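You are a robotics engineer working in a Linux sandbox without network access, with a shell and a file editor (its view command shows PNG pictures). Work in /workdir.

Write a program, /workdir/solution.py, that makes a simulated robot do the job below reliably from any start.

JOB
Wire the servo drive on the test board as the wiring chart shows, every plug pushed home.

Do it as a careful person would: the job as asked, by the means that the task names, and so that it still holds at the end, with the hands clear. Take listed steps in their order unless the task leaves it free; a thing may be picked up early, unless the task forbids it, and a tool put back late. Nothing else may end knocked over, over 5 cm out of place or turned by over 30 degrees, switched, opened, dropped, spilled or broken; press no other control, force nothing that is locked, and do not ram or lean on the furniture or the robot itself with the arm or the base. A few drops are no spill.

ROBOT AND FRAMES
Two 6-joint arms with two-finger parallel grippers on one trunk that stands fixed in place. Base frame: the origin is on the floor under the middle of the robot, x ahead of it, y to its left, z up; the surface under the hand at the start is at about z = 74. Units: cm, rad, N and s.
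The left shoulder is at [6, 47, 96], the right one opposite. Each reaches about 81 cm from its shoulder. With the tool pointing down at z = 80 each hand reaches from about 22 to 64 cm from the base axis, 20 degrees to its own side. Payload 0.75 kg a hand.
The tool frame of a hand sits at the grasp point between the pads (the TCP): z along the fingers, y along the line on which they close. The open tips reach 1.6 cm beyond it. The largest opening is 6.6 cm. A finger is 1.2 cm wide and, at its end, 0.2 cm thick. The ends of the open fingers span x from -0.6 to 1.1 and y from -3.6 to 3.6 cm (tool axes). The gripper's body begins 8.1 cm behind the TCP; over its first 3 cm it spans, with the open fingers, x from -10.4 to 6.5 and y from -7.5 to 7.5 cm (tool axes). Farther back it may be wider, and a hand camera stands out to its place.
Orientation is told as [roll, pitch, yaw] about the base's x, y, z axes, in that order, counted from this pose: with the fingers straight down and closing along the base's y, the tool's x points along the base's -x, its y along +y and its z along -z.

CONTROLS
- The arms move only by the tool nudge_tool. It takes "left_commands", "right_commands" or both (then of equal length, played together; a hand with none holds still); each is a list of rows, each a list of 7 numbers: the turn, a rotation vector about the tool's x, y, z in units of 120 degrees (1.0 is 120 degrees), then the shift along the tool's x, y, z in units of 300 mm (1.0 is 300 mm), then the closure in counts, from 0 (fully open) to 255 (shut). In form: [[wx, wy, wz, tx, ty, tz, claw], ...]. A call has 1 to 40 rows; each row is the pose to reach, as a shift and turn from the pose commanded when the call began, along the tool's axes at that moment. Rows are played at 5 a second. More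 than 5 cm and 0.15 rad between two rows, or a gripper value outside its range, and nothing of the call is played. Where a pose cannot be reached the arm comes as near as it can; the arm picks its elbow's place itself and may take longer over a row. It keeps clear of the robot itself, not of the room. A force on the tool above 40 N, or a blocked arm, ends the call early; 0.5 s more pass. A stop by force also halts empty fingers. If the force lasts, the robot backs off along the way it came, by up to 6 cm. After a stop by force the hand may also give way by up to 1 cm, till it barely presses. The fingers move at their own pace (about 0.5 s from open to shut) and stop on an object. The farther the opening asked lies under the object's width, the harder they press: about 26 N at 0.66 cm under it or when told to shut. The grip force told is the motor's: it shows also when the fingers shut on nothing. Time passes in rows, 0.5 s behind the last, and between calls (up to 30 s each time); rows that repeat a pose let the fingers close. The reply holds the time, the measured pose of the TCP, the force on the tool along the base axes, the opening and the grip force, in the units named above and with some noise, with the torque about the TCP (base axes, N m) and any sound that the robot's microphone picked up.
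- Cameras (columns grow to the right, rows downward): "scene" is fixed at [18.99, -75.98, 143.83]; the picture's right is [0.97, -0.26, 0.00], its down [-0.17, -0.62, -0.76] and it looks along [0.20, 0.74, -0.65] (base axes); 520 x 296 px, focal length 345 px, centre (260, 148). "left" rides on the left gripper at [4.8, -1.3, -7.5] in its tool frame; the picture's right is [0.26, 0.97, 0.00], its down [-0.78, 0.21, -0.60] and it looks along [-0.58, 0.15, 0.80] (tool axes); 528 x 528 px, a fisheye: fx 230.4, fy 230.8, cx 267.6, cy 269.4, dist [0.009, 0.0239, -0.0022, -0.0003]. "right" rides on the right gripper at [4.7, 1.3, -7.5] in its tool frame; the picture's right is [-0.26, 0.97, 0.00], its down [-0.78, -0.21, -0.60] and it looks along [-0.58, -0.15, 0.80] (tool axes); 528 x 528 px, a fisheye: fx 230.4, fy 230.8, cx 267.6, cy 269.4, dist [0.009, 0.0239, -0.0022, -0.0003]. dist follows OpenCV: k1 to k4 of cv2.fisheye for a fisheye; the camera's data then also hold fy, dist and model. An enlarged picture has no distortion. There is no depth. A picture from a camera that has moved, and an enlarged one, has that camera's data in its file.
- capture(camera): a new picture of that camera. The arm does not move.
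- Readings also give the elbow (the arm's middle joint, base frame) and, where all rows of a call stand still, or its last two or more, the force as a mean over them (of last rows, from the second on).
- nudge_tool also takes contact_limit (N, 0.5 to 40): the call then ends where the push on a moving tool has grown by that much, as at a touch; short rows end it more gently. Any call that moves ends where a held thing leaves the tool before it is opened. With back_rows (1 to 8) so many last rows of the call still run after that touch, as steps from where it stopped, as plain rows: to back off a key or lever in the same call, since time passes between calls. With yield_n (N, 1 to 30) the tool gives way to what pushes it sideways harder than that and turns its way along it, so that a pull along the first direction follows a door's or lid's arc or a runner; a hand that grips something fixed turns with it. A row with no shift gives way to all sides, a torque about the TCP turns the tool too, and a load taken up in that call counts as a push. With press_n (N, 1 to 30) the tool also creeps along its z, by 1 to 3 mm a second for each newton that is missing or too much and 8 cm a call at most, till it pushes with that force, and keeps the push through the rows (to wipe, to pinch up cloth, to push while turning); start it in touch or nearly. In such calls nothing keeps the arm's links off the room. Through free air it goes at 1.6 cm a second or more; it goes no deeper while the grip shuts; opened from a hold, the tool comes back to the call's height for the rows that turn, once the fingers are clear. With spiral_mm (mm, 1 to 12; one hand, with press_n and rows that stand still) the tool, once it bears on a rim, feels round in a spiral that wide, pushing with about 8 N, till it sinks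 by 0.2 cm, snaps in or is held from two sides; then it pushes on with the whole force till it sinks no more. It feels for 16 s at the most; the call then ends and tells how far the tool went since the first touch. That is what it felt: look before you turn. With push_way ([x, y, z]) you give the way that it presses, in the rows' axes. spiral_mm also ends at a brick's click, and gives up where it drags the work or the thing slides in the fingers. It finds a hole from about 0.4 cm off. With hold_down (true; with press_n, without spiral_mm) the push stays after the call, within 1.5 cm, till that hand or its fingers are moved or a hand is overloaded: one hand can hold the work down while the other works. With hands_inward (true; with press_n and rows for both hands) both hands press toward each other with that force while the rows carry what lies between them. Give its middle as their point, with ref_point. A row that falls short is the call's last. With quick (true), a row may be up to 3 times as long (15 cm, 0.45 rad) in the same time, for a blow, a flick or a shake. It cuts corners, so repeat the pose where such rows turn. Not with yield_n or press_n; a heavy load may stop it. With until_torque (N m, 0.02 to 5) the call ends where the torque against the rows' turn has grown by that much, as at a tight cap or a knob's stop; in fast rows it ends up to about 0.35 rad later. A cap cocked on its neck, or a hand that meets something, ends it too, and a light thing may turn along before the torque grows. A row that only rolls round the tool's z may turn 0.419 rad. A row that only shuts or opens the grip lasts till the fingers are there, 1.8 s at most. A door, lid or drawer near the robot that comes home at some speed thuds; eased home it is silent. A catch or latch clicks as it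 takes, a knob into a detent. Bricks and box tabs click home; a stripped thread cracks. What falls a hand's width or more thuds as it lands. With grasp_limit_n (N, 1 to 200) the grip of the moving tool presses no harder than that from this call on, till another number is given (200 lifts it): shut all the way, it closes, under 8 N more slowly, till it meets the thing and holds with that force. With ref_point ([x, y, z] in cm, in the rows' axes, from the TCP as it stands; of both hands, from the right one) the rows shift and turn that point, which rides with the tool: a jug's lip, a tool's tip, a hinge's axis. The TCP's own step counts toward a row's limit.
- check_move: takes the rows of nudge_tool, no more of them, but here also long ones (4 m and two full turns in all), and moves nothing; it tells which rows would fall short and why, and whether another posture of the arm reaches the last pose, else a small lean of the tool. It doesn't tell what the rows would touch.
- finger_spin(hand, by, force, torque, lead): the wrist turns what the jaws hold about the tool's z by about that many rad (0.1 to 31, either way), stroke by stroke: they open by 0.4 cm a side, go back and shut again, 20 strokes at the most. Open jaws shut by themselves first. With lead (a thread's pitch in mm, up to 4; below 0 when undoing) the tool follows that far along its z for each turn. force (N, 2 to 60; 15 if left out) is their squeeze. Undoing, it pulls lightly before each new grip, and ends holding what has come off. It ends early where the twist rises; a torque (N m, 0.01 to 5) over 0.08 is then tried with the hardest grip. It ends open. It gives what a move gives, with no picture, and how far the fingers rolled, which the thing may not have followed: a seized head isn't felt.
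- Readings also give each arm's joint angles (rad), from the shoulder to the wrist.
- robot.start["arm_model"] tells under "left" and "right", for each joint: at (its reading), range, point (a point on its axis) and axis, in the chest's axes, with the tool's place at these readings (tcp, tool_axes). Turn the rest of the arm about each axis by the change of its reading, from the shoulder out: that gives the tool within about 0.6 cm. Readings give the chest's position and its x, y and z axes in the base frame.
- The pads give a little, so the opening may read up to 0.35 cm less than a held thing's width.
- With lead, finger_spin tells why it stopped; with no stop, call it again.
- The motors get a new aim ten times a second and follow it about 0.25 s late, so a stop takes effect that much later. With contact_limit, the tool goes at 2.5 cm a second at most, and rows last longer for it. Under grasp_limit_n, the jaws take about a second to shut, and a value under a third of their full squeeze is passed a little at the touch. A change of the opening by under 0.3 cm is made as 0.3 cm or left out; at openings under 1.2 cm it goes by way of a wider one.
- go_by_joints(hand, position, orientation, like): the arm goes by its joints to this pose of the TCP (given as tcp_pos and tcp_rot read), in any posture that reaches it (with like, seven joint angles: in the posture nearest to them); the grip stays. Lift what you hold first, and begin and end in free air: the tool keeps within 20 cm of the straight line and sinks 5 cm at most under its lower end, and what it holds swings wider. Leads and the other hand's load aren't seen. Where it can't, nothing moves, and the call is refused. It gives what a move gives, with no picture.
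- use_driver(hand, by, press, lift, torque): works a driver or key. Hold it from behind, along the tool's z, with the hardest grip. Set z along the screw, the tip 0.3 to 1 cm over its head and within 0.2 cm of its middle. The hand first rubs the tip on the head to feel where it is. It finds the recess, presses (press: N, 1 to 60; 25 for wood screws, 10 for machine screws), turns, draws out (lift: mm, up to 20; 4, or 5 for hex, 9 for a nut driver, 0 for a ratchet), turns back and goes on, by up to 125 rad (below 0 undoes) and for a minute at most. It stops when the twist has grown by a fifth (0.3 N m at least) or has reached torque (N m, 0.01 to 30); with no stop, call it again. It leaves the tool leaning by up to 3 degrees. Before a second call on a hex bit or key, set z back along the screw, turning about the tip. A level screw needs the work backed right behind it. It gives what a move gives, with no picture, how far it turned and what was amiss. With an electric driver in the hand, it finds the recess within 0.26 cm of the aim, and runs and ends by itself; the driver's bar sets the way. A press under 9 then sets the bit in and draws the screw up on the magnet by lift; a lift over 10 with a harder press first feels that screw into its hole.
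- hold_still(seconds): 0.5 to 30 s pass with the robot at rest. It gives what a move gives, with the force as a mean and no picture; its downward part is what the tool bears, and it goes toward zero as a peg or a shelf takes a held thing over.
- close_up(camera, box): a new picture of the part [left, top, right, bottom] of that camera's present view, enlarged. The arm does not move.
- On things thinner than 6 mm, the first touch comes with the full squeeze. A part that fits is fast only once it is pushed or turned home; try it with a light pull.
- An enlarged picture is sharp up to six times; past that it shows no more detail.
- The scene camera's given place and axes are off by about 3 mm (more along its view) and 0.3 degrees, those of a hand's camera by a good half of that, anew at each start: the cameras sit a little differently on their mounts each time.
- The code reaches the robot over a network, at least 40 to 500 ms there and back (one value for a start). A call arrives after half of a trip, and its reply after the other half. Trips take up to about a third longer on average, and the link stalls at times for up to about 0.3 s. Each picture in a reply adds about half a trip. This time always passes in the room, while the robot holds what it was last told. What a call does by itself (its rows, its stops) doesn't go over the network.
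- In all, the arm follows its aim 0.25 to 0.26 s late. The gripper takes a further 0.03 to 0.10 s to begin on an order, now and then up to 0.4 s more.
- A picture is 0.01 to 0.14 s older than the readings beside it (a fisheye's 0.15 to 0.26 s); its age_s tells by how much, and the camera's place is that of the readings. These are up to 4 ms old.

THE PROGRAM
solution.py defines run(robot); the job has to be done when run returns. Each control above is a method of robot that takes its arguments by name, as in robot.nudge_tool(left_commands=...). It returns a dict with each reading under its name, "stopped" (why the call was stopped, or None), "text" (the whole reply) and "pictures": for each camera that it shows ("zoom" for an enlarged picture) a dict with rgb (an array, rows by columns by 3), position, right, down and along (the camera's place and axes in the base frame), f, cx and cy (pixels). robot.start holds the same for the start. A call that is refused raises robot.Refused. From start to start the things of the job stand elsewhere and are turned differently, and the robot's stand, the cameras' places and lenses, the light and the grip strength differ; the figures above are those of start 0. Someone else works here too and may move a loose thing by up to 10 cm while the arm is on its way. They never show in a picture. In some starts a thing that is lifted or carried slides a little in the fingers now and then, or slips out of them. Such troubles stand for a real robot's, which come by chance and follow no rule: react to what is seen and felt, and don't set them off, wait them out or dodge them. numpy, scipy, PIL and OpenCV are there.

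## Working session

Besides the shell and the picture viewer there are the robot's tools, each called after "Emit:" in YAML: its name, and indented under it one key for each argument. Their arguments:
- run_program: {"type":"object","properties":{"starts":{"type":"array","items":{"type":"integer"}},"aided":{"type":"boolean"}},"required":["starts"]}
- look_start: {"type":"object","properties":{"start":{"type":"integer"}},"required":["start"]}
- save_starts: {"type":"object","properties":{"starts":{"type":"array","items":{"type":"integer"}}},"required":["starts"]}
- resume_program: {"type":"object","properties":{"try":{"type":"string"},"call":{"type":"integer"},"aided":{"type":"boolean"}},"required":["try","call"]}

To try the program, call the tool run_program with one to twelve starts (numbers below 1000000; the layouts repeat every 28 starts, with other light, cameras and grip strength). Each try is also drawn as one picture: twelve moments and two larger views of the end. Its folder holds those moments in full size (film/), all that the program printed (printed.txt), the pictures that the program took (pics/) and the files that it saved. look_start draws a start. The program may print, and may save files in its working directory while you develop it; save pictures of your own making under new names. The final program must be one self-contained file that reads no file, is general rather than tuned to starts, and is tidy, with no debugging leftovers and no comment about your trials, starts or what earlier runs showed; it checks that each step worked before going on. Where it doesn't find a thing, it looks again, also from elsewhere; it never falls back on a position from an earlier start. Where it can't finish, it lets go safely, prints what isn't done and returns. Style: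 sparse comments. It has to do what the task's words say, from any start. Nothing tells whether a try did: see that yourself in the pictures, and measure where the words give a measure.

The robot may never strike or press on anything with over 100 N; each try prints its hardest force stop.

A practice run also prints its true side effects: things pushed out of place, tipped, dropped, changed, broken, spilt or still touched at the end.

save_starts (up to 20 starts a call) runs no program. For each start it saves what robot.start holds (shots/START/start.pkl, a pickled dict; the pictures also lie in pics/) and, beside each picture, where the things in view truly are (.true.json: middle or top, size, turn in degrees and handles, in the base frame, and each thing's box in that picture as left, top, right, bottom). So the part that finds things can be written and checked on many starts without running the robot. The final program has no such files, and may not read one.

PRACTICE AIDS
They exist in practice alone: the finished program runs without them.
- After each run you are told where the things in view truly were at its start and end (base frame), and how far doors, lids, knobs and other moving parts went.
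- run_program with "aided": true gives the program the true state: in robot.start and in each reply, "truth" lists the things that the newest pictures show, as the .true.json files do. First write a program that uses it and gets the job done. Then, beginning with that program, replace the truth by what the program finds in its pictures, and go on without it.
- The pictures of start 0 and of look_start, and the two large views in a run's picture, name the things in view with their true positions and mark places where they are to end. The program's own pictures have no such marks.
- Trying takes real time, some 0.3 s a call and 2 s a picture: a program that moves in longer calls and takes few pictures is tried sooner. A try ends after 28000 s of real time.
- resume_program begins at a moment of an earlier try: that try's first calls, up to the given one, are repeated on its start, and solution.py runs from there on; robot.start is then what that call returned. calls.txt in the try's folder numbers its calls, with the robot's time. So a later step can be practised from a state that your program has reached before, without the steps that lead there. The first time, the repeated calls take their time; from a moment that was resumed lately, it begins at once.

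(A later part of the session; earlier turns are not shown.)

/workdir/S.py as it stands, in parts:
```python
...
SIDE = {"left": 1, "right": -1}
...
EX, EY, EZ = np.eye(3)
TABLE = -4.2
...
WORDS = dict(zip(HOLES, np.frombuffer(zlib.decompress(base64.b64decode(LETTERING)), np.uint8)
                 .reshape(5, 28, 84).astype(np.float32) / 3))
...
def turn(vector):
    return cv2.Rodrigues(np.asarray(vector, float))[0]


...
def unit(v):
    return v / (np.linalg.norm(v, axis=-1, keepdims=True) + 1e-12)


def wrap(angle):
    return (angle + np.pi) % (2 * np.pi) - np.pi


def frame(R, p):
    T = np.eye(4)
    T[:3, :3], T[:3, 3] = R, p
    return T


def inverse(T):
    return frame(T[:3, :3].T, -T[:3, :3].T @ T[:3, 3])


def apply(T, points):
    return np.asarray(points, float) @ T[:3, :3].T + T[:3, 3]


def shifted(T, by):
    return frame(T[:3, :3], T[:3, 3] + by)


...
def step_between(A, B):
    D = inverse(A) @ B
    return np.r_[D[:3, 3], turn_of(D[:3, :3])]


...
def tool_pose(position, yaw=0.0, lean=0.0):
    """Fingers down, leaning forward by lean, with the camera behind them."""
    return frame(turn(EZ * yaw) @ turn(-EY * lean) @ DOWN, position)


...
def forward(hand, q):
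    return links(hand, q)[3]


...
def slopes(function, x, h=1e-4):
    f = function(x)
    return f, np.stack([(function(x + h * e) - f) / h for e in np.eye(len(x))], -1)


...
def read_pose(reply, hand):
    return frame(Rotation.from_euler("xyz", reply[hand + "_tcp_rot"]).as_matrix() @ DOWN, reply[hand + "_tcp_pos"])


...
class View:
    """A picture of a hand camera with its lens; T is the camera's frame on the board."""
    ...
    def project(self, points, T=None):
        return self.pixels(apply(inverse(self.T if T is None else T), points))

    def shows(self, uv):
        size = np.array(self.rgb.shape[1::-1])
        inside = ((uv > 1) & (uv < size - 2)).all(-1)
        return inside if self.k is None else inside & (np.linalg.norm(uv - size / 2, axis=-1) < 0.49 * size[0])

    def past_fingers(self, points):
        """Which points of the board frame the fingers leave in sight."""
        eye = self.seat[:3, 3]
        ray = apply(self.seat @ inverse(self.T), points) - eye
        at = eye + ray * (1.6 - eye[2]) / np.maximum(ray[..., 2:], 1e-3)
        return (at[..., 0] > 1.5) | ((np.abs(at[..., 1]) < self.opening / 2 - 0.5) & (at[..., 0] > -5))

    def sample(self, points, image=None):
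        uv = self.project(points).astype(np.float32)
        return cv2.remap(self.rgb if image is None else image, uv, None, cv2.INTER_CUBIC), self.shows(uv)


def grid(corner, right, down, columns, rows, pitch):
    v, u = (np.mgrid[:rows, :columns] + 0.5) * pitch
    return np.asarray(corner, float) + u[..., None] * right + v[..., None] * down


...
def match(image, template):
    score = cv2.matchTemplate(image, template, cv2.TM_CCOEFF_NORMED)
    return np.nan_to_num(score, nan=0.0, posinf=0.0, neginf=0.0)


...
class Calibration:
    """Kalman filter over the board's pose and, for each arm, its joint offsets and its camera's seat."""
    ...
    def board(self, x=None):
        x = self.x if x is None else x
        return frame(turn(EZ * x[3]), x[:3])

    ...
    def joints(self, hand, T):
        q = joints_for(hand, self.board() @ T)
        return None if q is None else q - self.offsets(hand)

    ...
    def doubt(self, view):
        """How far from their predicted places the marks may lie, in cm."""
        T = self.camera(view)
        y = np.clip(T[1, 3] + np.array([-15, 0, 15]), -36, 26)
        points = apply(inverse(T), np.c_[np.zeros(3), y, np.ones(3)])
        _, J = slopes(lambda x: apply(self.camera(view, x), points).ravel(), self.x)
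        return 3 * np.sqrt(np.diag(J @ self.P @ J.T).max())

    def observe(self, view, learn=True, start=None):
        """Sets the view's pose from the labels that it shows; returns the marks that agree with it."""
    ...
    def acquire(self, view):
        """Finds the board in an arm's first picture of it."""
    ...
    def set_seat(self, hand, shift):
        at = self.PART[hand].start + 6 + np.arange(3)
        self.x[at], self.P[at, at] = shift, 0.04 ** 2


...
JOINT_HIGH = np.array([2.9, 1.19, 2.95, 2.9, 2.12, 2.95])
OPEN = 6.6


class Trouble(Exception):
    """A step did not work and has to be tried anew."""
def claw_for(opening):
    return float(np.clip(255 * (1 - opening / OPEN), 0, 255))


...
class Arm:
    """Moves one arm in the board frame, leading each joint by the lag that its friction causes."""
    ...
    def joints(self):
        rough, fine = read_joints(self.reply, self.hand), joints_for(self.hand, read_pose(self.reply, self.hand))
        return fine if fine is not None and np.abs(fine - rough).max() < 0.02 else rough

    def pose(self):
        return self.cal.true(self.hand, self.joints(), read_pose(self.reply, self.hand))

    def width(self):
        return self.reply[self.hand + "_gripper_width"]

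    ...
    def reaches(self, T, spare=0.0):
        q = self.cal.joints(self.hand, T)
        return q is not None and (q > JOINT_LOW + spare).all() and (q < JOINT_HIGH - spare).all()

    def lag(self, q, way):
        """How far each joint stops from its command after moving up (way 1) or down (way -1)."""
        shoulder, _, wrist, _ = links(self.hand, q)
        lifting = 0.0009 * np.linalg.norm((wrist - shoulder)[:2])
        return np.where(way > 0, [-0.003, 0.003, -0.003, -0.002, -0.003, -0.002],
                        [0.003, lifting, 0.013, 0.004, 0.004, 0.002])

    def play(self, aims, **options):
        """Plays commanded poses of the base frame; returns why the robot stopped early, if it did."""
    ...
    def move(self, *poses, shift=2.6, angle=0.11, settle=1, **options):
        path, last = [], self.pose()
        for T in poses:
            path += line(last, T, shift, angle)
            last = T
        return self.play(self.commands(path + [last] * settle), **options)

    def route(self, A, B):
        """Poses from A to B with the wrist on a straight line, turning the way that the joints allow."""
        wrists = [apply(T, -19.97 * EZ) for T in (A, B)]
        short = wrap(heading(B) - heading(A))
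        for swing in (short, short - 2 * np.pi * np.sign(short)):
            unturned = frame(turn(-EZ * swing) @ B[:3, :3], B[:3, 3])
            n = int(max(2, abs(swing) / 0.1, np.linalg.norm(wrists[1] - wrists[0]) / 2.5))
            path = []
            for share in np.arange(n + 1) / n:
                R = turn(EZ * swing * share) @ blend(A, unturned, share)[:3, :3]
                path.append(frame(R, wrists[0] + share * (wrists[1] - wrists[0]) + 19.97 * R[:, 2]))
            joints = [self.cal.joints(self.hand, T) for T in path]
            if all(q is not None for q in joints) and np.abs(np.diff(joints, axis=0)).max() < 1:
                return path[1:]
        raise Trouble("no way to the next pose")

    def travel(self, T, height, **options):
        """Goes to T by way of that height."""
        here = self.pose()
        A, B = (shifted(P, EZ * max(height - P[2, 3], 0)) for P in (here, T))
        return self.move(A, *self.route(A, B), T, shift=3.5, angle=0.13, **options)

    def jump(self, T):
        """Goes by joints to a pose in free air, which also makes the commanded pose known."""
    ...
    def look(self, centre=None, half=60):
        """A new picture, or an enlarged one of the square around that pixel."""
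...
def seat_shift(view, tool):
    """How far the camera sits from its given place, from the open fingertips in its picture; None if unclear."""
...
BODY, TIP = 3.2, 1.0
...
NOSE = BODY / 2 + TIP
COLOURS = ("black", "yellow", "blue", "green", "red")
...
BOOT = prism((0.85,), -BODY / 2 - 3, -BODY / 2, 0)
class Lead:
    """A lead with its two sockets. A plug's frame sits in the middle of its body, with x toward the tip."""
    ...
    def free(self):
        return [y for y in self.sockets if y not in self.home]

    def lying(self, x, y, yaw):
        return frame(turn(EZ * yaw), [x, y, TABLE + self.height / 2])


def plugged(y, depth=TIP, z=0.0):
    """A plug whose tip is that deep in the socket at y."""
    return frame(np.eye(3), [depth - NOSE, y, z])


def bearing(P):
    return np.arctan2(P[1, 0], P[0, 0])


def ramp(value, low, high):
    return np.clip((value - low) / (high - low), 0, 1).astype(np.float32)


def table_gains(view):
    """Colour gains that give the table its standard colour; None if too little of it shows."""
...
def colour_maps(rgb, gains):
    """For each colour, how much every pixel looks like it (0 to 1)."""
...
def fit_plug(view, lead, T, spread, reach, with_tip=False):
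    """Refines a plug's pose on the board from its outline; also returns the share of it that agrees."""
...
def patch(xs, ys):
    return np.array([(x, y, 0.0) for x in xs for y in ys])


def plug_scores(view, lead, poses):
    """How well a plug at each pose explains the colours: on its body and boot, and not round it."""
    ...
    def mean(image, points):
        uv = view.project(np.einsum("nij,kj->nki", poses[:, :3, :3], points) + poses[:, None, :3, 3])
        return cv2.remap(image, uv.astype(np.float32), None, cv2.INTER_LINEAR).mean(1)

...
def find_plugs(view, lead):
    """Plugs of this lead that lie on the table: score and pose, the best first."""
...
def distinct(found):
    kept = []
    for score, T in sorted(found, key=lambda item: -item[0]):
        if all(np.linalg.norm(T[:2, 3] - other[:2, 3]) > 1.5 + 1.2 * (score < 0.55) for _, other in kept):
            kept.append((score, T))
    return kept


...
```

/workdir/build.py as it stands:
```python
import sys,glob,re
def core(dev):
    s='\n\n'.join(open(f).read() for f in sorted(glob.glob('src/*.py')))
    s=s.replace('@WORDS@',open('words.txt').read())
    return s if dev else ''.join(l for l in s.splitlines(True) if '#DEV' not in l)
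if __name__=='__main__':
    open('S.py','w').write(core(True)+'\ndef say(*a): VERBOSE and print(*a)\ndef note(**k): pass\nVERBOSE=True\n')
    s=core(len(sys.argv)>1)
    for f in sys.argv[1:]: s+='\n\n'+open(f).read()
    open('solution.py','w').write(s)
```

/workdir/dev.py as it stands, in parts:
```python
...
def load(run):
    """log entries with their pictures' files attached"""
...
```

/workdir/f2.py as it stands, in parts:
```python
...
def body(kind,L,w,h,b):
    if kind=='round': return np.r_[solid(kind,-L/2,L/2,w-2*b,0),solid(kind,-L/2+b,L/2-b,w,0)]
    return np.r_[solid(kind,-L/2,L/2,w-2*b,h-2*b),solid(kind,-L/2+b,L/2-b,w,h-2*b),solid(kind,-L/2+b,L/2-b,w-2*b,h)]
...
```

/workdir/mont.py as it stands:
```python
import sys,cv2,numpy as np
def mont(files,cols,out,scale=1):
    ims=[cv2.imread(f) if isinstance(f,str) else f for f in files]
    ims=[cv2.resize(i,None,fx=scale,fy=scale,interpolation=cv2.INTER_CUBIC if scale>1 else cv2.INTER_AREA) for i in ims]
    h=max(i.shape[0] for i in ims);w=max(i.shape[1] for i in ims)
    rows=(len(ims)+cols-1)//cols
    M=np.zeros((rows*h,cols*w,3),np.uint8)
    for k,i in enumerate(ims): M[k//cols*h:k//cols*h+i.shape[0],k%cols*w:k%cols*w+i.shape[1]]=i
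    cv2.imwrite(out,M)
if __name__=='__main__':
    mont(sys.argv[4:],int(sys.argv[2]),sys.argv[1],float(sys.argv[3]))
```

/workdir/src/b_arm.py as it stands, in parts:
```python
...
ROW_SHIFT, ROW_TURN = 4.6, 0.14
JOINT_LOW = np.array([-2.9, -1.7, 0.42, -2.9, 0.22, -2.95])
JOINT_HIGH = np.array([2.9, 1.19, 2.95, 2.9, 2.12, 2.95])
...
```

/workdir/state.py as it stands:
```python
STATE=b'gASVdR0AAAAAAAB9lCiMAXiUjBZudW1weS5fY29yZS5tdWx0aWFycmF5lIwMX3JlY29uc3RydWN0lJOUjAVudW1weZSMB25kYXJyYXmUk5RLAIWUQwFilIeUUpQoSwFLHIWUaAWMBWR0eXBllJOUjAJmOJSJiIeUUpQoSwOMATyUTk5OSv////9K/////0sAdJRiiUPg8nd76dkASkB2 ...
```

```bash
cd /workdir && cat > src/e_chart.py <<'E'
# ---------------------------------------------------------------- the chart

INKS = {"black": (0.29, 0.29, 0.3), "yellow": (0.9, 0.76, 0.27), "blue": (0.29, 0.44, 0.76),
        "green": (0.3, 0.62, 0.37), "red": (0.77, 0.26, 0.26)}


def read_chart(view):
    """The colour of the lead in each socket label's row; None if the picture leaves a doubt."""
    rgb, inside = view.sample(grid((31.0, 42.0, 28.0), -EY, -unit(np.array([0.565, 0, 1])), 700, 340, 0.1))
    grey = cv2.cvtColor(rgb, cv2.COLOR_RGB2GRAY).astype(np.float32) * inside
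    grey += np.float32(4) * (np.indices(grey.shape).sum(0) % 2)
    columns = []
    for size in np.geomspace(0.8, 1.4, 13):
        words = [cv2.GaussianBlur(cv2.resize(1 - ink, None, fx=size, fy=size), (0, 0), 1.2) for ink in WORDS.values()]
        scores = np.array([cv2.dilate(match(grey[:, :640], word), np.ones((1, 7))) for word in words])
        u = np.argmax(scores.max(1).min(0))
        columns.append((scores[:, :, u].max(1).min(), size, u, scores[:, :, u].argmax(1) + 14 * size))
    for score, size, u, rows in sorted(columns, key=lambda column: -column[0]):
        if score < 0.55 or np.diff(np.sort(rows)).min() < 24 * size:
            continue
        colours = {}
        for word, v in zip(WORDS, rows):
            paper = np.percentile(cv2.getRectSubPix(rgb, (60, 24), (u + 42 * size, v)).reshape(-1, 3), 85, axis=0)
            ink = cv2.getRectSubPix(rgb, (7, 7), (u + 95 * size, v)).mean((0, 1)) / (paper + 1)
            off = {colour: np.linalg.norm(ink - shade) for colour, shade in INKS.items()}
            if min(off.values()) < 0.3:
                colours[word] = min(off, key=off.get)
        if len(set(colours.values())) == len(WORDS):
            say('chart', round(score, 2), round(size, 2), colours)  #DEV
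            return colours
    return None
E
cat > src/f_plan.py <<'E'
# ---------------------------------------------------------------- planning

HIGH = 7.0
PLATFORM_FRONT, PLATFORM_TOP = 18.7, 86.0
# What stands on the board: least x, least y, greatest y and top.
FIXTURES = [(-0.15, -39.0, 31.0, 3.5), (1.5, -13.0, 31.0, 5.4), (4.3, -38.0, -26.0, 15.2), (14.0, -45.0, 45.0, 30.0)]
FINGER = np.array([(x, y, z) for z, thick in zip(np.linspace(1.6, -5, 8), (0.1, 0.7, 1.3, 1.6, 1.9, 2.2, 2.5, 2.6))
                   for x in (0.1 - 0.364 * (1.6 - z), 1.0 + 0.333 * (1.6 - z)) for y in (0, thick)])
HAND = np.array([(x, y, -7.3) for x in (-2, 2) for y in np.linspace(-7.6, 7.6, 11)]
                + [(x, y, z) for x, z in ((6.6, -7), (-7, -9), (-10.3, -9.6), (-11.3, -12)) for y in (-2.6, 0, 2.6)])


class Grip:
    """How the fingers take a plug: leaning along it, tilted round it, turned, and where along its body."""

    def __init__(self, lean, tilt=0.0, twist=0.0, along=-0.4, play=1.3, gap=0.0):
        self.lean, self.tilt, self.twist, self.along, self.play, self.gap = lean, tilt, twist, along, play, gap

    def changed(self, **values):
        return Grip(**{**vars(self), **values})

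    def cost(self):
        return abs(self.lean - 0.33) + 3 * abs(self.tilt) + 2 * abs(np.sin(self.twist))

    def offset(self, lead):
        """The tool's frame on the plug once the fingers have squared it."""
        sin, cos = np.sin(self.lean), np.cos(self.lean)
        lowest = self.gap - lead.height / 2 + (lead.width + self.play) / 2 * abs(np.sin(self.tilt))
        up = 1.6 * cos + sin + lowest / np.cos(self.tilt)
        way = np.sign(np.cos(self.twist))
        return tool_pose([self.along - way * (up * sin - 0.55) / cos, 0, up], np.pi * (way < 0), self.lean)

    def on(self, lead, P):
        """The tool's pose to take the plug that lies at P."""
        turned = turn(EZ * (bearing(P) + np.arctan(np.tan(self.twist)))) @ turn(EX * self.tilt)
        return frame(turned, P[:3, 3]) @ self.offset(lead)


GRIPS = sorted((Grip(lean, tilt, twist, play=0.9 if tilt else 1.3) for lean in (0.3, 0.45, 0.15, 0.6, 0.72, 0.0)
                for tilt in (0, 0.13, -0.13, 0.25, -0.25, 0.38, -0.38) for twist in (0, 0.25, -0.25)), key=Grip.cost)
REVERSED = [grip.changed(twist=np.pi) for grip in GRIPS if not grip.twist and grip.lean < 0.5]


class Planner:
    """Tells which poses and grips are within reach and clear of the furniture."""

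    def __init__(self, calibration):
        self.cal, self.leads = calibration, []

    def spot(self, x, base_y, z):
        B = self.cal.board()
        return np.array([x, (base_y - B[1, 3] - B[1, 0] * x) / B[1, 1], z])

    def fits(self, arm, T, opening, own=None):
        if not arm.reaches(T, 0.03):
            return False
        finger = FINGER + EY * opening / 2
        points = np.r_[finger, finger * [1, -1, 1], HAND]
        x, y, z = apply(T, points).T
        plugs = [(-5.5, at - lead.width / 2 - 0.3, at + lead.width / 2 + 0.3, 1.1)
                 for lead in self.leads for at in lead.home if at != own]
        if any(((x > front) & (y > low) & (y < high) & (z < top)).any() for front, low, high, top in FIXTURES + plugs):
            return False
        read = apply(forward(arm.hand, self.cal.joints(arm.hand, T)), points)
        return z.min() > TABLE - 0.4 and not ((read[:, 0] < PLATFORM_FRONT) & (read[:, 2] < PLATFORM_TOP)).any()

    def can_take(self, arm, lead, P, grip):
        T = grip.on(lead, P)
        return self.fits(arm, T, lead.width + grip.play) and arm.reaches(shifted(T, EZ * (HIGH - T[2, 3])))

    def can_plug(self, arm, lead, y, grip):
        return all(self.fits(arm, plugged(y, depth, z) @ grip.offset(lead), lead.width + 0.8, y)
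                   for depth, z in ((TIP, 0), (-2.5, 0), (0, HIGH)))

    def direct(self, arm, lead, P, y, grips=GRIPS):
        """The best grip with which this arm can both take the plug and push it into the socket at y."""
        if not arm.near(P) or not arm.near(plugged(y)):
            return None
        for grip in grips:
            if self.can_take(arm, lead, P, grip) and self.can_plug(arm, lead, y, grip):
                return grip
        return None

    def relay(self, arms, lead, P, y, room):
        """Arm, grip and a free place on the table from which the plug can then be plugged in."""
        plain = [grip for grip in GRIPS if not grip.tilt and not grip.twist]
        takers = [(arm, [grip for grip in plain if self.can_plug(arm, lead, y, grip)]) for arm in arms]
        givers = [(arm, grip) for grip in GRIPS + REVERSED for arm in arms
                  if arm.near(P) and self.can_take(arm, lead, P, grip)]
        givers = list({(arm.hand, grip.lean, grip.twist > 3): (arm, grip) for arm, grip in givers[::-1]}.values())
        givers.sort(key=lambda giver: giver[1].cost() + 2 * (giver[1].twist > 3))
        places = []
        for x in np.arange(-21.0, -7.0, 1.5):
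            for base_y in np.arange(-16.0, 16.1, 2.0):
                for yaw in np.arange(-3, 4) * np.pi / 6:
                    Q = lead.lying(*self.spot(x, base_y, 0)[:2], yaw)
                    boot = apply(Q, -2.5 * EX)
                    if all(np.linalg.norm(boot - [-4, at, 0]) < lead.length - 5 for at in lead.home):
                        cost = (0.03 * np.linalg.norm(Q[:2, 3] - P[:2, 3]) + 0.6 * abs(wrap(yaw - bearing(P)))
                                - room(Q) + 2 * (np.linalg.norm(Q[:2, 3] - P[:2, 3]) < 3))
                        places.append((cost, Q))
        for _, Q in sorted(places, key=lambda place: place[0]) if givers else ():
            if any(all(self.direct(arm, lead, shifted(Q, -EY * arm.side * spare), y, grips) for spare in (3, 0))
                   for arm, grips in takers):
                for arm, grip in givers:
                    if self.fits(arm, Q @ grip.offset(lead), lead.width + 1.3) and arm.reaches(
                            shifted(Q @ grip.offset(lead), EZ * 9)):
                        return arm, grip, Q
        return None


class Survey:
    """What lies on the table: each lead's loose plugs, and a map of each colour."""

    PITCH = 0.25
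    AREA = grid((-0.4, 37.8, TABLE + 0.3), -EY, -EX, 322, 104, PITCH)

    def __init__(self, views, leads):
        self.maps = {colour: np.zeros(self.AREA.shape[:2], np.float32) for colour in COLOURS}
        nearest = np.full(self.AREA.shape[:2], np.inf)
        for view in views:
            distance = np.linalg.norm(self.AREA - view.T[:3, 3], axis=-1)
            use = view.shows(view.project(self.AREA)) & view.past_fingers(self.AREA) & (distance < nearest)
            nearest[use] = distance[use]
            for colour in COLOURS:
                self.maps[colour][use] = view.sample(self.AREA, view.maps[colour])[0][use]
            for lead in leads:
                for y in lead.home:
                    outline = view.project(apply(plugged(y), np.r_[1.2 * lead.body, BOOT]))
                    if view.shows(outline).all():
                        cv2.fillConvexPoly(view.maps[lead.colour], cv2.convexHull(outline.astype(np.int32)), 0)
        taken = cv2.GaussianBlur(np.max(list(self.maps.values()), axis=0), (0, 0), 0.7) > 0.45
        self.space = self.PITCH * cv2.distanceTransform((~taken).astype(np.uint8), cv2.DIST_L2, 3)
        self.plugs = {lead: distinct([found for view in views for found in find_plugs(view, lead)])[:len(lead.free())]
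                      for lead in leads if lead.free()}

    def at(self, image, points):
        cells = np.rint((self.AREA[0, 0, :2] - points[:, :2]) / self.PITCH).astype(int)
        return image[tuple(np.clip(cells, 0, np.array(image.shape) - 1).T)]

    def room(self, P):
        """How free the table is where a plug would lie at P, from 0 to 3."""
        space = np.minimum(self.at(self.space, apply(P, patch(np.arange(-2.5, 2.6), [0]))), 3)
        return (space.min() + space.mean()) / 2

    def clutter(self, lead, P):
        others = np.max([image for colour, image in self.maps.items() if colour != lead.colour], axis=0)
        return ramp(self.at(others, apply(P, patch(np.arange(-1.5, 2.1, 0.25), np.arange(-2, 2.1, 0.25)))), 0.3, 0.7).mean()
E
python3 - <<'E'
s=open('/workdir/src/b_arm.py').read()
s=s.replace('''    def lag(self, q, way):''','''    def near(self, P):
        """A quick test that rules out what is far beyond this arm's reach."""
        return np.linalg.norm(apply(self.cal.board(), P[:3, 3])[:2] - [6.0, 47.0 * self.side]) < 75

    def lag(self, q, way):''')
s=s.replace('''    def route(self, A, B):''','''    def bear(self, T, point, force):
        """Holds the tool at T while it pushes on that point with that force."""
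        q, tip = self.cal.joints(self.hand, T), apply(inverse(T), point)
        if q is None:
            raise Trouble("a pose is out of reach")
        _, J = slopes(lambda angles: apply(forward(self.hand, angles), tip) / 100, q)
        bend = J.T @ self.cal.board()[:3, :3] @ force / STIFFNESS
        return self.play([forward(self.hand, q - self.lag(q, self.way) + bend)] * 2)

    def route(self, A, B):''')
s=s.replace('''OPEN = 6.6
''','''STIFFNESS = np.array([100.0, 250.0, 270.0, 100.0, 230.0, 16.0])
OPEN = 6.6
''')
s=s.replace('''        return self.move(A, *self.route(A, B), T, shift=3.5, angle=0.13, **options)
''','''        stopped = self.move(A, *self.route(A, B), T, shift=3.5, angle=0.13, **options)
        if stopped:
            raise Trouble(stopped)
''')
open('/workdir/src/b_arm.py','w').write(s)
E
cat > src/g_job.py <<'E'
# ---------------------------------------------------------------- the job

# Sideways and upward offsets (cm) with which a socket is tried, one after the other.
FEELERS = [(0, 0), (0, 0), (0, 0.18), (0, -0.18), (0.18, 0), (-0.18, 0)]


class Job:
    def __init__(self, robot):
        self.robot, self.cal = robot, Calibration()
        self.arms = [Arm(robot, hand, self.cal) for hand in SIDE]
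        self.planner = Planner(self.cal)
        self.leads = self.planner.leads
        self.setbacks = {}
        self.carried = None

    def view_from(self, arm, x, base_y, z, yaw=0.0, lean=0.0):
        T = tool_pose(self.planner.spot(x, base_y * arm.side, z), yaw * arm.side, lean)
        arm.travel(T, HIGH, settle=2)
        view = arm.look()
        self.cal.observe(view)
        return view

    def park(self, arm):
        if not arm.aim_known:
            arm.travel(tool_pose(self.planner.spot(-10, 33 * arm.side, 18)), HIGH)
            arm.jump(tool_pose(self.planner.spot(-8, 35 * arm.side, 20)))
        return self.view_from(arm, -8, 35, 20)

    def prepare(self):
        """Calibrates both arms on the socket labels and reads the chart."""
        for arm in self.arms:
            start = self.robot.start
            shift = seat_shift(View(start["pictures"][arm.hand], arm.hand, None), read_pose(start, arm.hand))
            say('seat', shift)  #DEV
            if shift is not None:
                self.cal.set_seat(arm.hand, shift)
            arm.jump(inverse(self.cal.board()) @ tool_pose([30, 35 * arm.side, 98], 0, 0.3))
        colours = None
        for arm in self.arms:
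            for place in ([31, 8, 94], [28, 14, 96], [33, 2, 92], [30, 20, 94]):
                arm.move(inverse(self.cal.board()) @ tool_pose(np.multiply(place, [1, arm.side, 1]), 0, 0.9), settle=2)
                if self.cal.acquire(arm.look()):
                    break
            else:
                raise Trouble("the board was not found")
            views = [arm.last] + [self.view_from(arm, *pose) for pose in (
                (-14, 5, 10, 0, 0.8), (-12, 10, 7, 0, 0.45), (-15, 18, 9, 0.8, 0.45), (-13, 18, 9, -0.9, 0.45))]
            for view in views:
                colours = colours or read_chart(view)
            for base_y in (14, 22, 8, 28, 2) * 2:
                colours = colours or read_chart(self.view_from(arm, -14, base_y, 14, 0, 1.0))
            self.park(arm)
        if not colours:
            raise Trouble("the chart could not be read")
        say(self.cal.x[:4], '\n', self.cal.x[4:16], '\n', self.cal.x[16:])  #DEV
        self.leads += [Lead(word, colour) for word, colour in colours.items()]

    def survey(self):
        views = []
        for arm in self.arms:
            views += [self.view_from(arm, -8, 12, 20), self.park(arm)]
        return Survey(views, self.leads)

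    def choose(self, survey):
        """The plug to handle next: lead, its pose, its socket, arm, grip and, for a relay, where to lay it."""
        options = []
        loose = [(lead, P) for lead, found in survey.plugs.items() for _, P in found]
        for lead, found in survey.plugs.items():
            for score, P in found:
                others = [Q for _, Q in found if Q is not P]
                leftmost = P[1, 3] > others[0][1, 3] if others else P[1, 0] > 0
                y = lead.free()[0 if leftmost else -1]
                places = [Q[:2, 3] for other, Q in loose if other is not lead]
                blocked = sum(qx > -10 and abs(qy - y) < 6 for qx, qy in places)
                covered = sum(qx > -19 and lead.sockets[1] - 3 < qy < lead.sockets[0] + 3 for qx, qy in places)
                cost = (3 * blocked + 0.4 * covered + 10 * survey.clutter(lead, P) - 0.1 * P[0, 3] - 1.5 * len(lead.home)
                        + 8 * max(0.6 - score, 0) + 2.5 * self.setbacks.get(y, 0) - 3 * (self.carried == y))
                options.append((cost, lead, P, y))
                say(f'  {lead.colour} {score:.2f}', P[:2, 3], round(bearing(P), 2), y, f'cost {cost:.1f} clutter {survey.clutter(lead, P):.2f}')  #DEV
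        plans = []
        for cost, lead, P, y in sorted(options, key=lambda option: option[0]):
            if plans and cost > min(plan[0] for plan in plans):
                break
            grips = [(arm, self.planner.direct(arm, lead, P, y)) for arm in self.arms]
            grips = [(arm, grip) for arm, grip in grips if grip]
            if grips:
                plans.append((cost, lead, P, y, *min(grips, key=lambda choice: choice[1].cost()), None))
            elif relay := self.planner.relay(self.arms, lead, P, y, survey.room):
                plans.append((cost + 2, lead, P, y, *relay))
        return min(plans, key=lambda plan: plan[0])[1:] if plans else None

    def best_grip(self, arm, view, lead, P, grip, y):
        """Shifts the grip along the plug to where no other lead lies under the fingers."""
        others = np.max([view.maps[colour] for colour in COLOURS if colour != lead.colour], axis=0)
        beside = lead.width / 2 + np.array([0.25, 0.5, 0.75])
        choices = []
        for along in (-0.4, 0.0, -0.8, 0.4, -1.1):
            choice = grip.changed(along=along)
            if self.planner.can_take(arm, lead, P, choice) and (y is None or self.planner.can_plug(arm, lead, y, choice)):
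                xs = along + np.linspace(-0.7, 0.7, 8)
                points = np.r_[patch(xs, np.r_[beside, -beside]) - 0.3 * EZ, patch(xs, [-0.3, 0, 0.3]) + 0.8 * EZ]
                seen, _ = view.sample(apply(P, points)[None], others)
                choices.append((ramp(seen, 0.35, 0.7).mean() + 0.03 * abs(along + 0.4), choice))
        say('along', [(c.along, round(float(s), 2)) for s, c in choices])  #DEV
        if not choices:
            raise Trouble("the plug is out of reach")
        return min(choices, key=lambda choice: choice[0])[1]

    def pick(self, arm, lead, P, grip, y):
        """Takes the plug that lies near P and lifts it; returns its frame on the tool."""
        arm.claw = claw_for(lead.width + grip.play)
        for _ in range(3):
            arm.travel(shifted(grip.on(lead, P), 5 * EZ), HIGH, settle=2)
            view = arm.look()
            self.cal.observe(view)
            Q, agreement = fit_plug(view, lead, P, [0.5, 0.5, 0.1, 0, 0.03, 0.2], 0.7)
            score = plug_scores(view, lead, Q[None])[0]
            moved = step_between(P, Q)
            say('close', moved, round(agreement, 2), round(score, 2))  #DEV
            note(word=lead.word, P=inverse(view.T) @ Q, txt=f'{agreement:.2f} {score:.2f}')  #DEV
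            if score + 0.5 * agreement < 0.55:
                raise Trouble("the plug is not where it was seen")
            P = lead.lying(Q[0, 3], Q[1, 3], bearing(Q))
            if np.abs(moved[:2]).max() < 0.8 and abs(moved[5]) < 0.2:
                break
        grip = self.best_grip(arm, view, lead, P, grip, y)
        T = grip.on(lead, P)
        arm.move(shifted(T, 2.5 * EZ), T, shift=1.5)
        say('down', step_between(T, arm.pose()), 'dz', round(arm.pose()[2, 3] - T[2, 3], 2), arm.force(), arm.reply['stopped'])  #DEV
        if arm.reply["stopped"] or arm.pose()[2, 3] - T[2, 3] > 0.9:
            raise Trouble("the fingers came down on something")
        arm.grip(0)
        say('grip', arm.width(), arm.reply['stopped'])  #DEV
        if abs(arm.width() - (lead.width - 0.12)) > 0.22:
            raise Trouble("the fingers did not close on the plug alone")
        held = inverse(grip.offset(lead))
        held[[0, 2], 3] = apply(inverse(arm.pose()), Q[:3, 3])[[0, 2]]
        back = shifted(T, 1.5 * EZ - 2.5 * P[:3, 0])
        if not self.planner.fits(arm, back, lead.width):
            back = shifted(T, 1.5 * EZ)
        arm.move(shifted(T, 0.7 * EZ), back, shifted(back, 5 * EZ), settle=0)
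        self.check_hold(arm, lead)
        return held

    def check_hold(self, arm, lead):
        if arm.reply["stopped"] or arm.width() < lead.width - 0.45:
            raise Trouble("the plug has slipped out")

    def in_hand(self, arm, lead, held):
        """Measures where the plug sits in the fingers, against the labels where they show."""
        wide = arm.look()
        marks = self.cal.observe(wide)
        tool = arm.pose()
        view = arm.look(wide.project(apply(tool @ held, 0.3 * EX)), 68)
        view.T = wide.T @ inverse(wide.read) @ view.read
        P, agreement = fit_plug(view, lead, tool @ held, [0.4, 0.06, 0.3, 0.03 * lead.flat, 0.1, 0.03], 0.5, lead.flat)
        say('in hand', step_between(tool @ held, P), round(agreement, 2), len(marks), arm.width())  #DEV
        note(word=lead.word, P=inverse(view.T) @ P, txt=f'{agreement:.2f}', board=P)  #DEV
        return inverse(tool) @ P

    def lay_down(self, arm, lead, held, Q):
        T = shifted(Q @ inverse(held), 0.15 * EZ)
        arm.travel(shifted(T, 3 * EZ), HIGH - 2, settle=0)
        self.check_hold(arm, lead)
        arm.move(T, shift=1.5)
        arm.grip(lead.width + 1.3)
        arm.move(shifted(T, 6 * EZ), settle=0)

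    def plug_in(self, arm, lead, held, y):
        arm.travel(plugged(y, -2.5, 3.0) @ inverse(held), HIGH - 1, settle=0)
        for number, (dy, dz) in enumerate(FEELERS):
            arm.move(plugged(y + dy, -2.5, dz) @ inverse(held), settle=2)
            self.check_hold(arm, lead)
            if number < 2:
                held = self.in_hand(arm, lead, held)
            if self.push(arm, held, y + dy, dz):
                break
            arm.move(plugged(y + dy, -1.0, dz) @ inverse(held), shift=0.6, settle=0)
        else:
            raise Trouble("the plug does not go in")
        lead.home.append(y)
        here = arm.pose()
        arm.grip(lead.width + 0.8)
        arm.move(shifted(here, 2 * EZ - 0.3 * EX), shifted(here, HIGH * EZ - 2 * EX), settle=0)

    def push(self, arm, held, y, z):
        """Runs the tip up to the hole and pushes straight in, ever harder; tells whether it snapped home."""
        hole, off = np.array([0, y, z]), np.zeros(3)

        def tool(depth):
            return shifted(plugged(y, depth, z) @ inverse(held), off)

        def tip():
            return apply(arm.pose() @ held, NOSE * EX) - hole

        for _ in range(4):
            arm.move(tool(-2.0), settle=0)
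            arm.move(tool(-0.4), shift=0.6)
            miss = tip() * [0, 1, 1]
            say('run', tip())  #DEV
            if np.abs(miss).max() < 0.09:
                break
            off -= 0.6 * miss
        arm.move(tool(0.2), shift=0.3)
        home, log = False, [f'in{tip()}']  #DEV
        home = False
        for force in range(3, 34, 2):
            stopped = arm.bear(tool(max(0.3, tip()[0])), hole, force * EX)
            home = "snap" in arm.reply["text"]
            log.append(f'{force}:{tip()}{arm.force()[0]:.0f}/{np.linalg.norm(arm.force()):.0f}{extra(arm) or ""}')  #DEV
            if home or stopped or (force >= 9 and tip()[0] < 0.2):
                break
            off[2] -= 0.7 * tip()[2]
        say('push', *log[:2], '..', *log[2:][-3:])  #DEV
        off[:] = 0
        arm.bear(tool(tip()[0]), hole, 0 * EX)
        return home

    def let_go(self, arm, lead):
        """Lays down whatever the hand holds and lifts it clear."""
        here = arm.pose()
        if arm.claw == 255 and arm.width() > 0.2 and here[2, 3] > TABLE + 3:
            T = frame(here[:3, :3], [min(here[0, 3], -11.0), here[1, 3], TABLE + 2.6])
            arm.move(shifted(here, (T[0, 3] - here[0, 3]) * EX), T)
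        arm.grip(max(lead.width, arm.width()) + 1.0)
        here = arm.pose()
        arm.move(shifted(here, EZ * max(HIGH - here[2, 3], 2)), settle=0)

    def work(self):
        idle = 0
        for _ in range(45):
            if not any(lead.free() for lead in self.leads) or idle > 2:
                return
            checkpoint(self)  #DEV
            plan = self.choose(self.survey())
            idle = 0 if plan else idle + 1
            if not plan:
                continue
            lead, P, y, arm, grip, Q = plan
            say('PLAN', lead.colour, y, arm.hand, [round(v, 2) for v in vars(grip).values()], 'direct' if Q is None else (Q[:2, 3], round(bearing(Q), 2)))  #DEV
            self.carried = None
            try:
                held = self.pick(arm, lead, P, grip, y if Q is None else None)
                if Q is None:
                    self.plug_in(arm, lead, held, y)
                else:
                    self.lay_down(arm, lead, held, Q)
                    self.carried = y
                    self.setbacks[y] = self.setbacks.get(y, 0) + 0.4
            except (Trouble, self.robot.Refused) as trouble:
                say('TROUBLE', trouble)  #DEV
                self.setbacks[y] = self.setbacks.get(y, 0) + 1
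                self.let_go(arm, lead)
            arm.claw = claw_for(3.0)
            if arm is self.arms[1]:
                self.park(arm)


def run(robot):
    job = Job(robot)
    try:
        job.prepare()
        job.work()
        for arm in job.arms:
            job.park(arm)
    except (Trouble, robot.Refused) as trouble:
        print("Stopped:", trouble)
    for lead in job.leads:
        for y in lead.free():
            print(f"Not done: the {lead.colour} lead is not home in a {lead.word} socket.")
E
cat > devlog.py <<'E'
import pickle,traceback,time
class Logged:
    def __init__(s,robot):
        s.r=robot;s.Refused=robot.Refused;s.start=robot.start;s.log=[];s.n=0;s.t=0;s.add('start',{},robot.start)
    def add(s,name,kw,r):
        e={k:v for k,v in r.items() if k not in('pictures','arm_model')}
        e['pictures']={c:{k:v for k,v in p.items() if k!='rgb'} for c,p in r.get('pictures',{}).items()}
        s.log.append((name,kw,e));s.t=r.get('t',s.t)
    def __getattr__(s,name):
        def f(**kw):
            r=getattr(s.r,name)(**kw);s.n+=1;s.add(name,kw,r);return r
        return f
    def save(s): pickle.dump(s.log,open('log.pkl','wb'))
OUT=open('o.txt','w');LOG=None;POINTS={}
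def say(*a): print(*a,file=OUT,flush=True)
def note(**kw): LOG.log.append(('note',kw,{}))
def extra(a): return [l for l in a.reply['text'].split('\n') if not l.startswith(('left','right','chest','t:','truth'))]
def checkpoint(job):
    a=job.arms[0];a.play([a.aim])
    POINTS[LOG.n]=dict(x=job.cal.x.copy(),P=job.cal.P.copy(),arms=[{k:v for k,v in vars(a).items() if k in('aim','aim_known','claw','way','gains')} for a in job.arms],
        leads=[(l.word,l.colour,list(l.home)) for l in job.leads],job={k:pickle.loads(pickle.dumps(v)) for k,v in vars(job).items() if k in('setbacks','carried')})
    pickle.dump(POINTS,open('points.pkl','wb'));say(f'== call {LOG.n} t={LOG.t:.0f} cpu={time.process_time():.0f} home {sum(len(l.home) for l in job.leads)}');note(point=POINTS[LOG.n])
def resume(job):
    st=pickle.loads(base64.b64decode(STATE));job.cal.x,job.cal.P=st['x'],st['P'];vars(job).update(st['job'])
    for a,s in zip(job.arms,st['arms']): vars(a).update(s)
    for w,c,h in st['leads']: job.leads.append(Lead(w,c));job.leads[-1].home=h
np.set_printoptions(precision=2,suppress=True,linewidth=200)
main=run
def run(robot):
    global LOG
    LOG=Logged(robot)
    if 'STATE' in globals(): Job.prepare=resume
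    try: main(LOG)
    except Exception: say(traceback.format_exc());raise
    finally: say(f'END t={LOG.t:.0f} calls {LOG.n}');LOG.save()
E
cat > mkstate.py <<'E'
import sys,base64,pickle
P=pickle.load(open(f'runs/{sys.argv[1]}/points.pkl','rb'))
open('state.py','w').write('STATE=%r\n'%base64.b64encode(pickle.dumps(P[int(sys.argv[2])])))
E
python3 build.py devlog.py && python3 - <<'E'
from dev import *
from S import *
import time
cal,V=views('runs/012_start0')
class R: start=load('runs/012_start0')[0][2]
job=Job(R);job.cal.x=cal.x;job.leads+=[Lead(w,c) for w,c in read_chart(V[0]).items()]
vs=[V[5],V[11],V[12]]
for v in vs: v.seat=inverse(v.tool)@v.read;v.maps=colour_maps(v.rgb,table_gains(v));print(v.T[:3,3])
t=time.time();s=Survey(vs,job.leads);print(time.time()-t);p=job.choose(s);print(time.time()-t);print(p[0].colour,p[2],p[3].hand,vars(p[4]),p[5])
for l,f in s.plugs.items():
  for _,P in f:
    y=l.sockets[0 if P[1,0]>0 else 1];t=time.time();d=[job.planner.direct(a,l,P,y) for a in job.arms];r=None if any(d) else job.planner.relay(job.arms,l,P,y,s.room)
    print(l.colour,y,[g and (g.lean,g.tilt,g.twist) for g in d],r and (r[0].hand,r[1].lean,r[1].tilt,r[2][:2,3],bearing(r[2])),round(time.time()-t,1))
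cv2.imwrite('v/a.png',cv2.resize(np.vstack([255*np.max(list(s.maps.values()),axis=0),s.space*60]),None,fx=3,fy=3))
E
```

```text
chart 0.69 1.06 {'POWER': 'black', 'SENSOR': 'yellow', 'LAMP': 'red', 'KEYS': 'green', 'PEDAL': 'blue'}
[-12.862  36.999  27.713]
[-12.593 -24.093  26.969]
[-12.904  37.029  27.72 ]
0.7741124629974365
  black 0.81 [ -4.26  -20.329] -1.42 9.2 cost 0.8 clutter 0.00
  black 0.78 [-6.76  17.899] 1.63 25.87 cost 1.1 clutter 0.00
  yellow 0.92 [-12.028 -30.336] -1.56 4.6 cost 2.0 clutter 0.00
  red 1.12 [-19.843  32.49 ] 1.5 0.0 cost 3.7 clutter 0.10
  red 1.03 [-23.541 -19.368] -1.64 -35.53 cost 4.3 clutter 0.11
  green 1.05 [-20.075 -28.523] -1.65 -27.09 cost 2.4 clutter 0.00
  blue 0.96 [-21.099 -16.295] -2.0 -19.12 cost 7.3 clutter 0.18
  blue 0.96 [-17.145  20.994] 1.69 -9.2 cost 3.3 clutter 0.12
0.788013219833374
black 9.2 right {'lean': 0.72, 'tilt': 0.25, 'twist': 0, 'along': -0.4, 'play': 0.9, 'gap': 0.0} None
black 9.2 [None, (0.72, 0.25, 0)] None 0.0
black 25.87 [(0.3, 0, 0), None] None 0.0
yellow 4.6 [None, (0.3, 0, 0)] None 0.0
red 0.0 [None, None] ('left', 0.3, 0, array([-12.   ,  16.615]), np.float64(1.5707963267948966)) 0.1
red -35.53 [None, None] None 0.2
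green -27.09 [None, None] None 0.2
blue -19.12 [None, (0.3, 0, 0)] None 0.0
blue -9.2 [None, (0.72, 0, 0)] None 0.0[ WARN:0@6.843] global loadsave.cpp:1063 imwrite_ Unsupported depth image for selected encoder is fallbacked to CV_8U.
```

```bash
cd /workdir && cat > t4.py <<'E'
from dev import *
from S import *
import time
cal,V=views('runs/012_start0')
class R: start=load('runs/012_start0')[0][2]
job=Job(R);job.cal.x=cal.x;job.leads+=[Lead(w,c) for w,c in read_chart(V[0]).items()]
a=job.arms[1];l=job.leads[2];print(l.word)
for lean in (0,.15,.3,.45,.6,.72):
    g=Grip(lean);print(lean,job.planner.can_plug(a,l,-35.53,g),job.planner.can_plug(a,l,-27.09,g),job.cal.joints('right',plugged(-35.53)@g.offset(l)))
    for P in (l.lying(-23.5,-19.4,-1.64),l.lying(-20,-28.5,-1.65)): print('   ',job.planner.can_take(a,l,P,g),job.cal.joints('right',g.on(l,P)))
print(R.start.keys())
st=pickle.load(open('shots/0/start.pkl','rb'));print([(j['range']) for j in st['arm_model']['right']['joints']] if 'joints' in st['arm_model']['right'] else st['arm_model']['right'])
E
python3 t4.py
```

```text
chart 0.69 1.06 {'POWER': 'black', 'SENSOR': 'yellow', 'LAMP': 'red', 'KEYS': 'green', 'PEDAL': 'blue'}
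LAMP
0 False False [ 0.123  0.573  1.691 -0.018  0.84   0.095]
    True [ 0.771  0.365  2.283 -0.018  0.456  2.382]
    True [ 0.448  0.324  2.371 -0.018  0.409  2.069]
0.15 False False [ 0.132  0.499  1.836 -0.049  0.621  0.127]
    True [ 0.834  0.411  2.19  -0.168  0.625  2.569]
    True [ 0.538  0.356  2.307 -0.242  0.538  2.353]
0.3 False False [ 0.143  0.442  1.971 -0.113  0.395  0.194]
    True [ 0.888  0.474  2.092 -0.249  0.798  2.676]
    True [ 0.617  0.408  2.235 -0.366  0.686  2.525]
0.45 False False [ 0.154  0.406  2.095 -0.331  0.167  0.417]
    True [ 0.933  0.55   1.988 -0.3    0.969  2.743]
    True [ 0.684  0.475  2.156 -0.439  0.838  2.635]
0.6 False False [ 0.167  0.396  2.204 -2.052  0.057  2.146]
    True [ 0.97   0.635  1.882 -0.335  1.136  2.786]
    True [ 0.74   0.554  2.073 -0.485  0.99   2.709]
0.72 False False [ 0.177  0.408  2.28  -2.731  0.232  2.834]
    True [ 0.995  0.709  1.797 -0.358  1.266  2.809]
    True [ 0.777  0.623  2.004 -0.513  1.11   2.751]
dict_keys(['stopped', 'text', 't', 'left_tcp_pos', 'left_tcp_rot', 'left_ft_force', 'left_moment', 'left_gripper_width', 'left_gripper_force', 'left_joint angles', 'left_elbow', 'right_tcp_pos', 'right_tcp_rot', 'right_ft_force', 'right_moment', 'right_gripper_width', 'right_gripper_force', 'right_joint angles', 'right_elbow', 'chest position', 'chest axes', 'truth', 'arm_model', 'pictures'])
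{'at': [0.87266, 0.10297, 0.0, 1.46695, 0.00017, 1.58144, 0.86987], 'range': [[-3.05433, 3.05433], [-1.81514, 1.22173], [0.0, 0.0], [0.03491, 3.10669], [-3.05433, 3.05433], [-1.8326, 2.19911], [-3.05433, 3.05433]], 'point': [[6.0, -47.0, -4.8], [6.0, -47.0, 0.0], [6.0, -47.0, 0.0], [11.79, -40.1, 29.23], [24.65, -24.78, 29.25], [31.07, -17.12, 29.26], [31.01, -17.19, 18.78]], 'axis': [[0.0, 0.0, 1.0], [-0.7661, 0.6428, 0.0], [0.0, 0.0, 0.0], [-0.7661, 0.6428, 0.0], [0.6428, 0.7661, 0.0009], [-0.7661, 0.6428, 0.0002], [-0.0064, -0.0073, -1.0]], 'slides': [False, False, False, False, False, False, False], 'tcp': [30.95, -17.26, 9.28], 'tool_axes': [[-1.0, -0.002, 0.0056], [-0.0021, 1.0, -0.0073], [-0.0056, -0.0073, -1.0]]}
```

```bash
cd /workdir && sed -i 's/-2.9, 0.22, -2.95/-2.9, 0.09, -2.95/' src/b_arm.py && python3 - <<'E'
s=open('src/f_plan.py').read()
s=s.replace("(4.3, -38.0, -26.0, 15.2), (14.0","(4.4, -31.0, -26.0, 15.2),\n            (5.2, -38.0, -26.0, 15.2), (14.0")
s=s.replace("along=-0.4,","along=-0.55,").replace("(0.3, 0.45, 0.15, 0.6, 0.72, 0.0)","(0.3, 0.38, 0.47, 0.15, 0.6, 0.72, 0.0)")
open('src/f_plan.py','w').write(s)
s=open('src/g_job.py').read()
s=s.replace("(-0.4, 0.0, -0.8, 0.4, -1.1)","(-0.55, -0.1, -1.0, 0.35)").replace("abs(along + 0.4)","abs(along + 0.5)")
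open('src/g_job.py','w').write(s)
E
python3 build.py devlog.py && python3 t4.py | head -20 | grep -v '^  '
```

```text
chart 0.69 1.06 {'POWER': 'black', 'SENSOR': 'yellow', 'LAMP': 'red', 'KEYS': 'green', 'PEDAL': 'blue'}
LAMP
0 False False [ 0.124  0.569  1.698 -0.018  0.837  0.095]
0.15 False False [ 0.133  0.495  1.843 -0.049  0.617  0.127]
0.3 True False [ 0.143  0.439  1.977 -0.114  0.392  0.196]
0.45 False True [ 0.155  0.403  2.101 -0.336  0.164  0.423]
0.6 False True [ 0.167  0.393  2.21  -2.076  0.059  2.17 ]
0.72 False True [ 0.178  0.406  2.285 -2.734  0.235  2.838]
```

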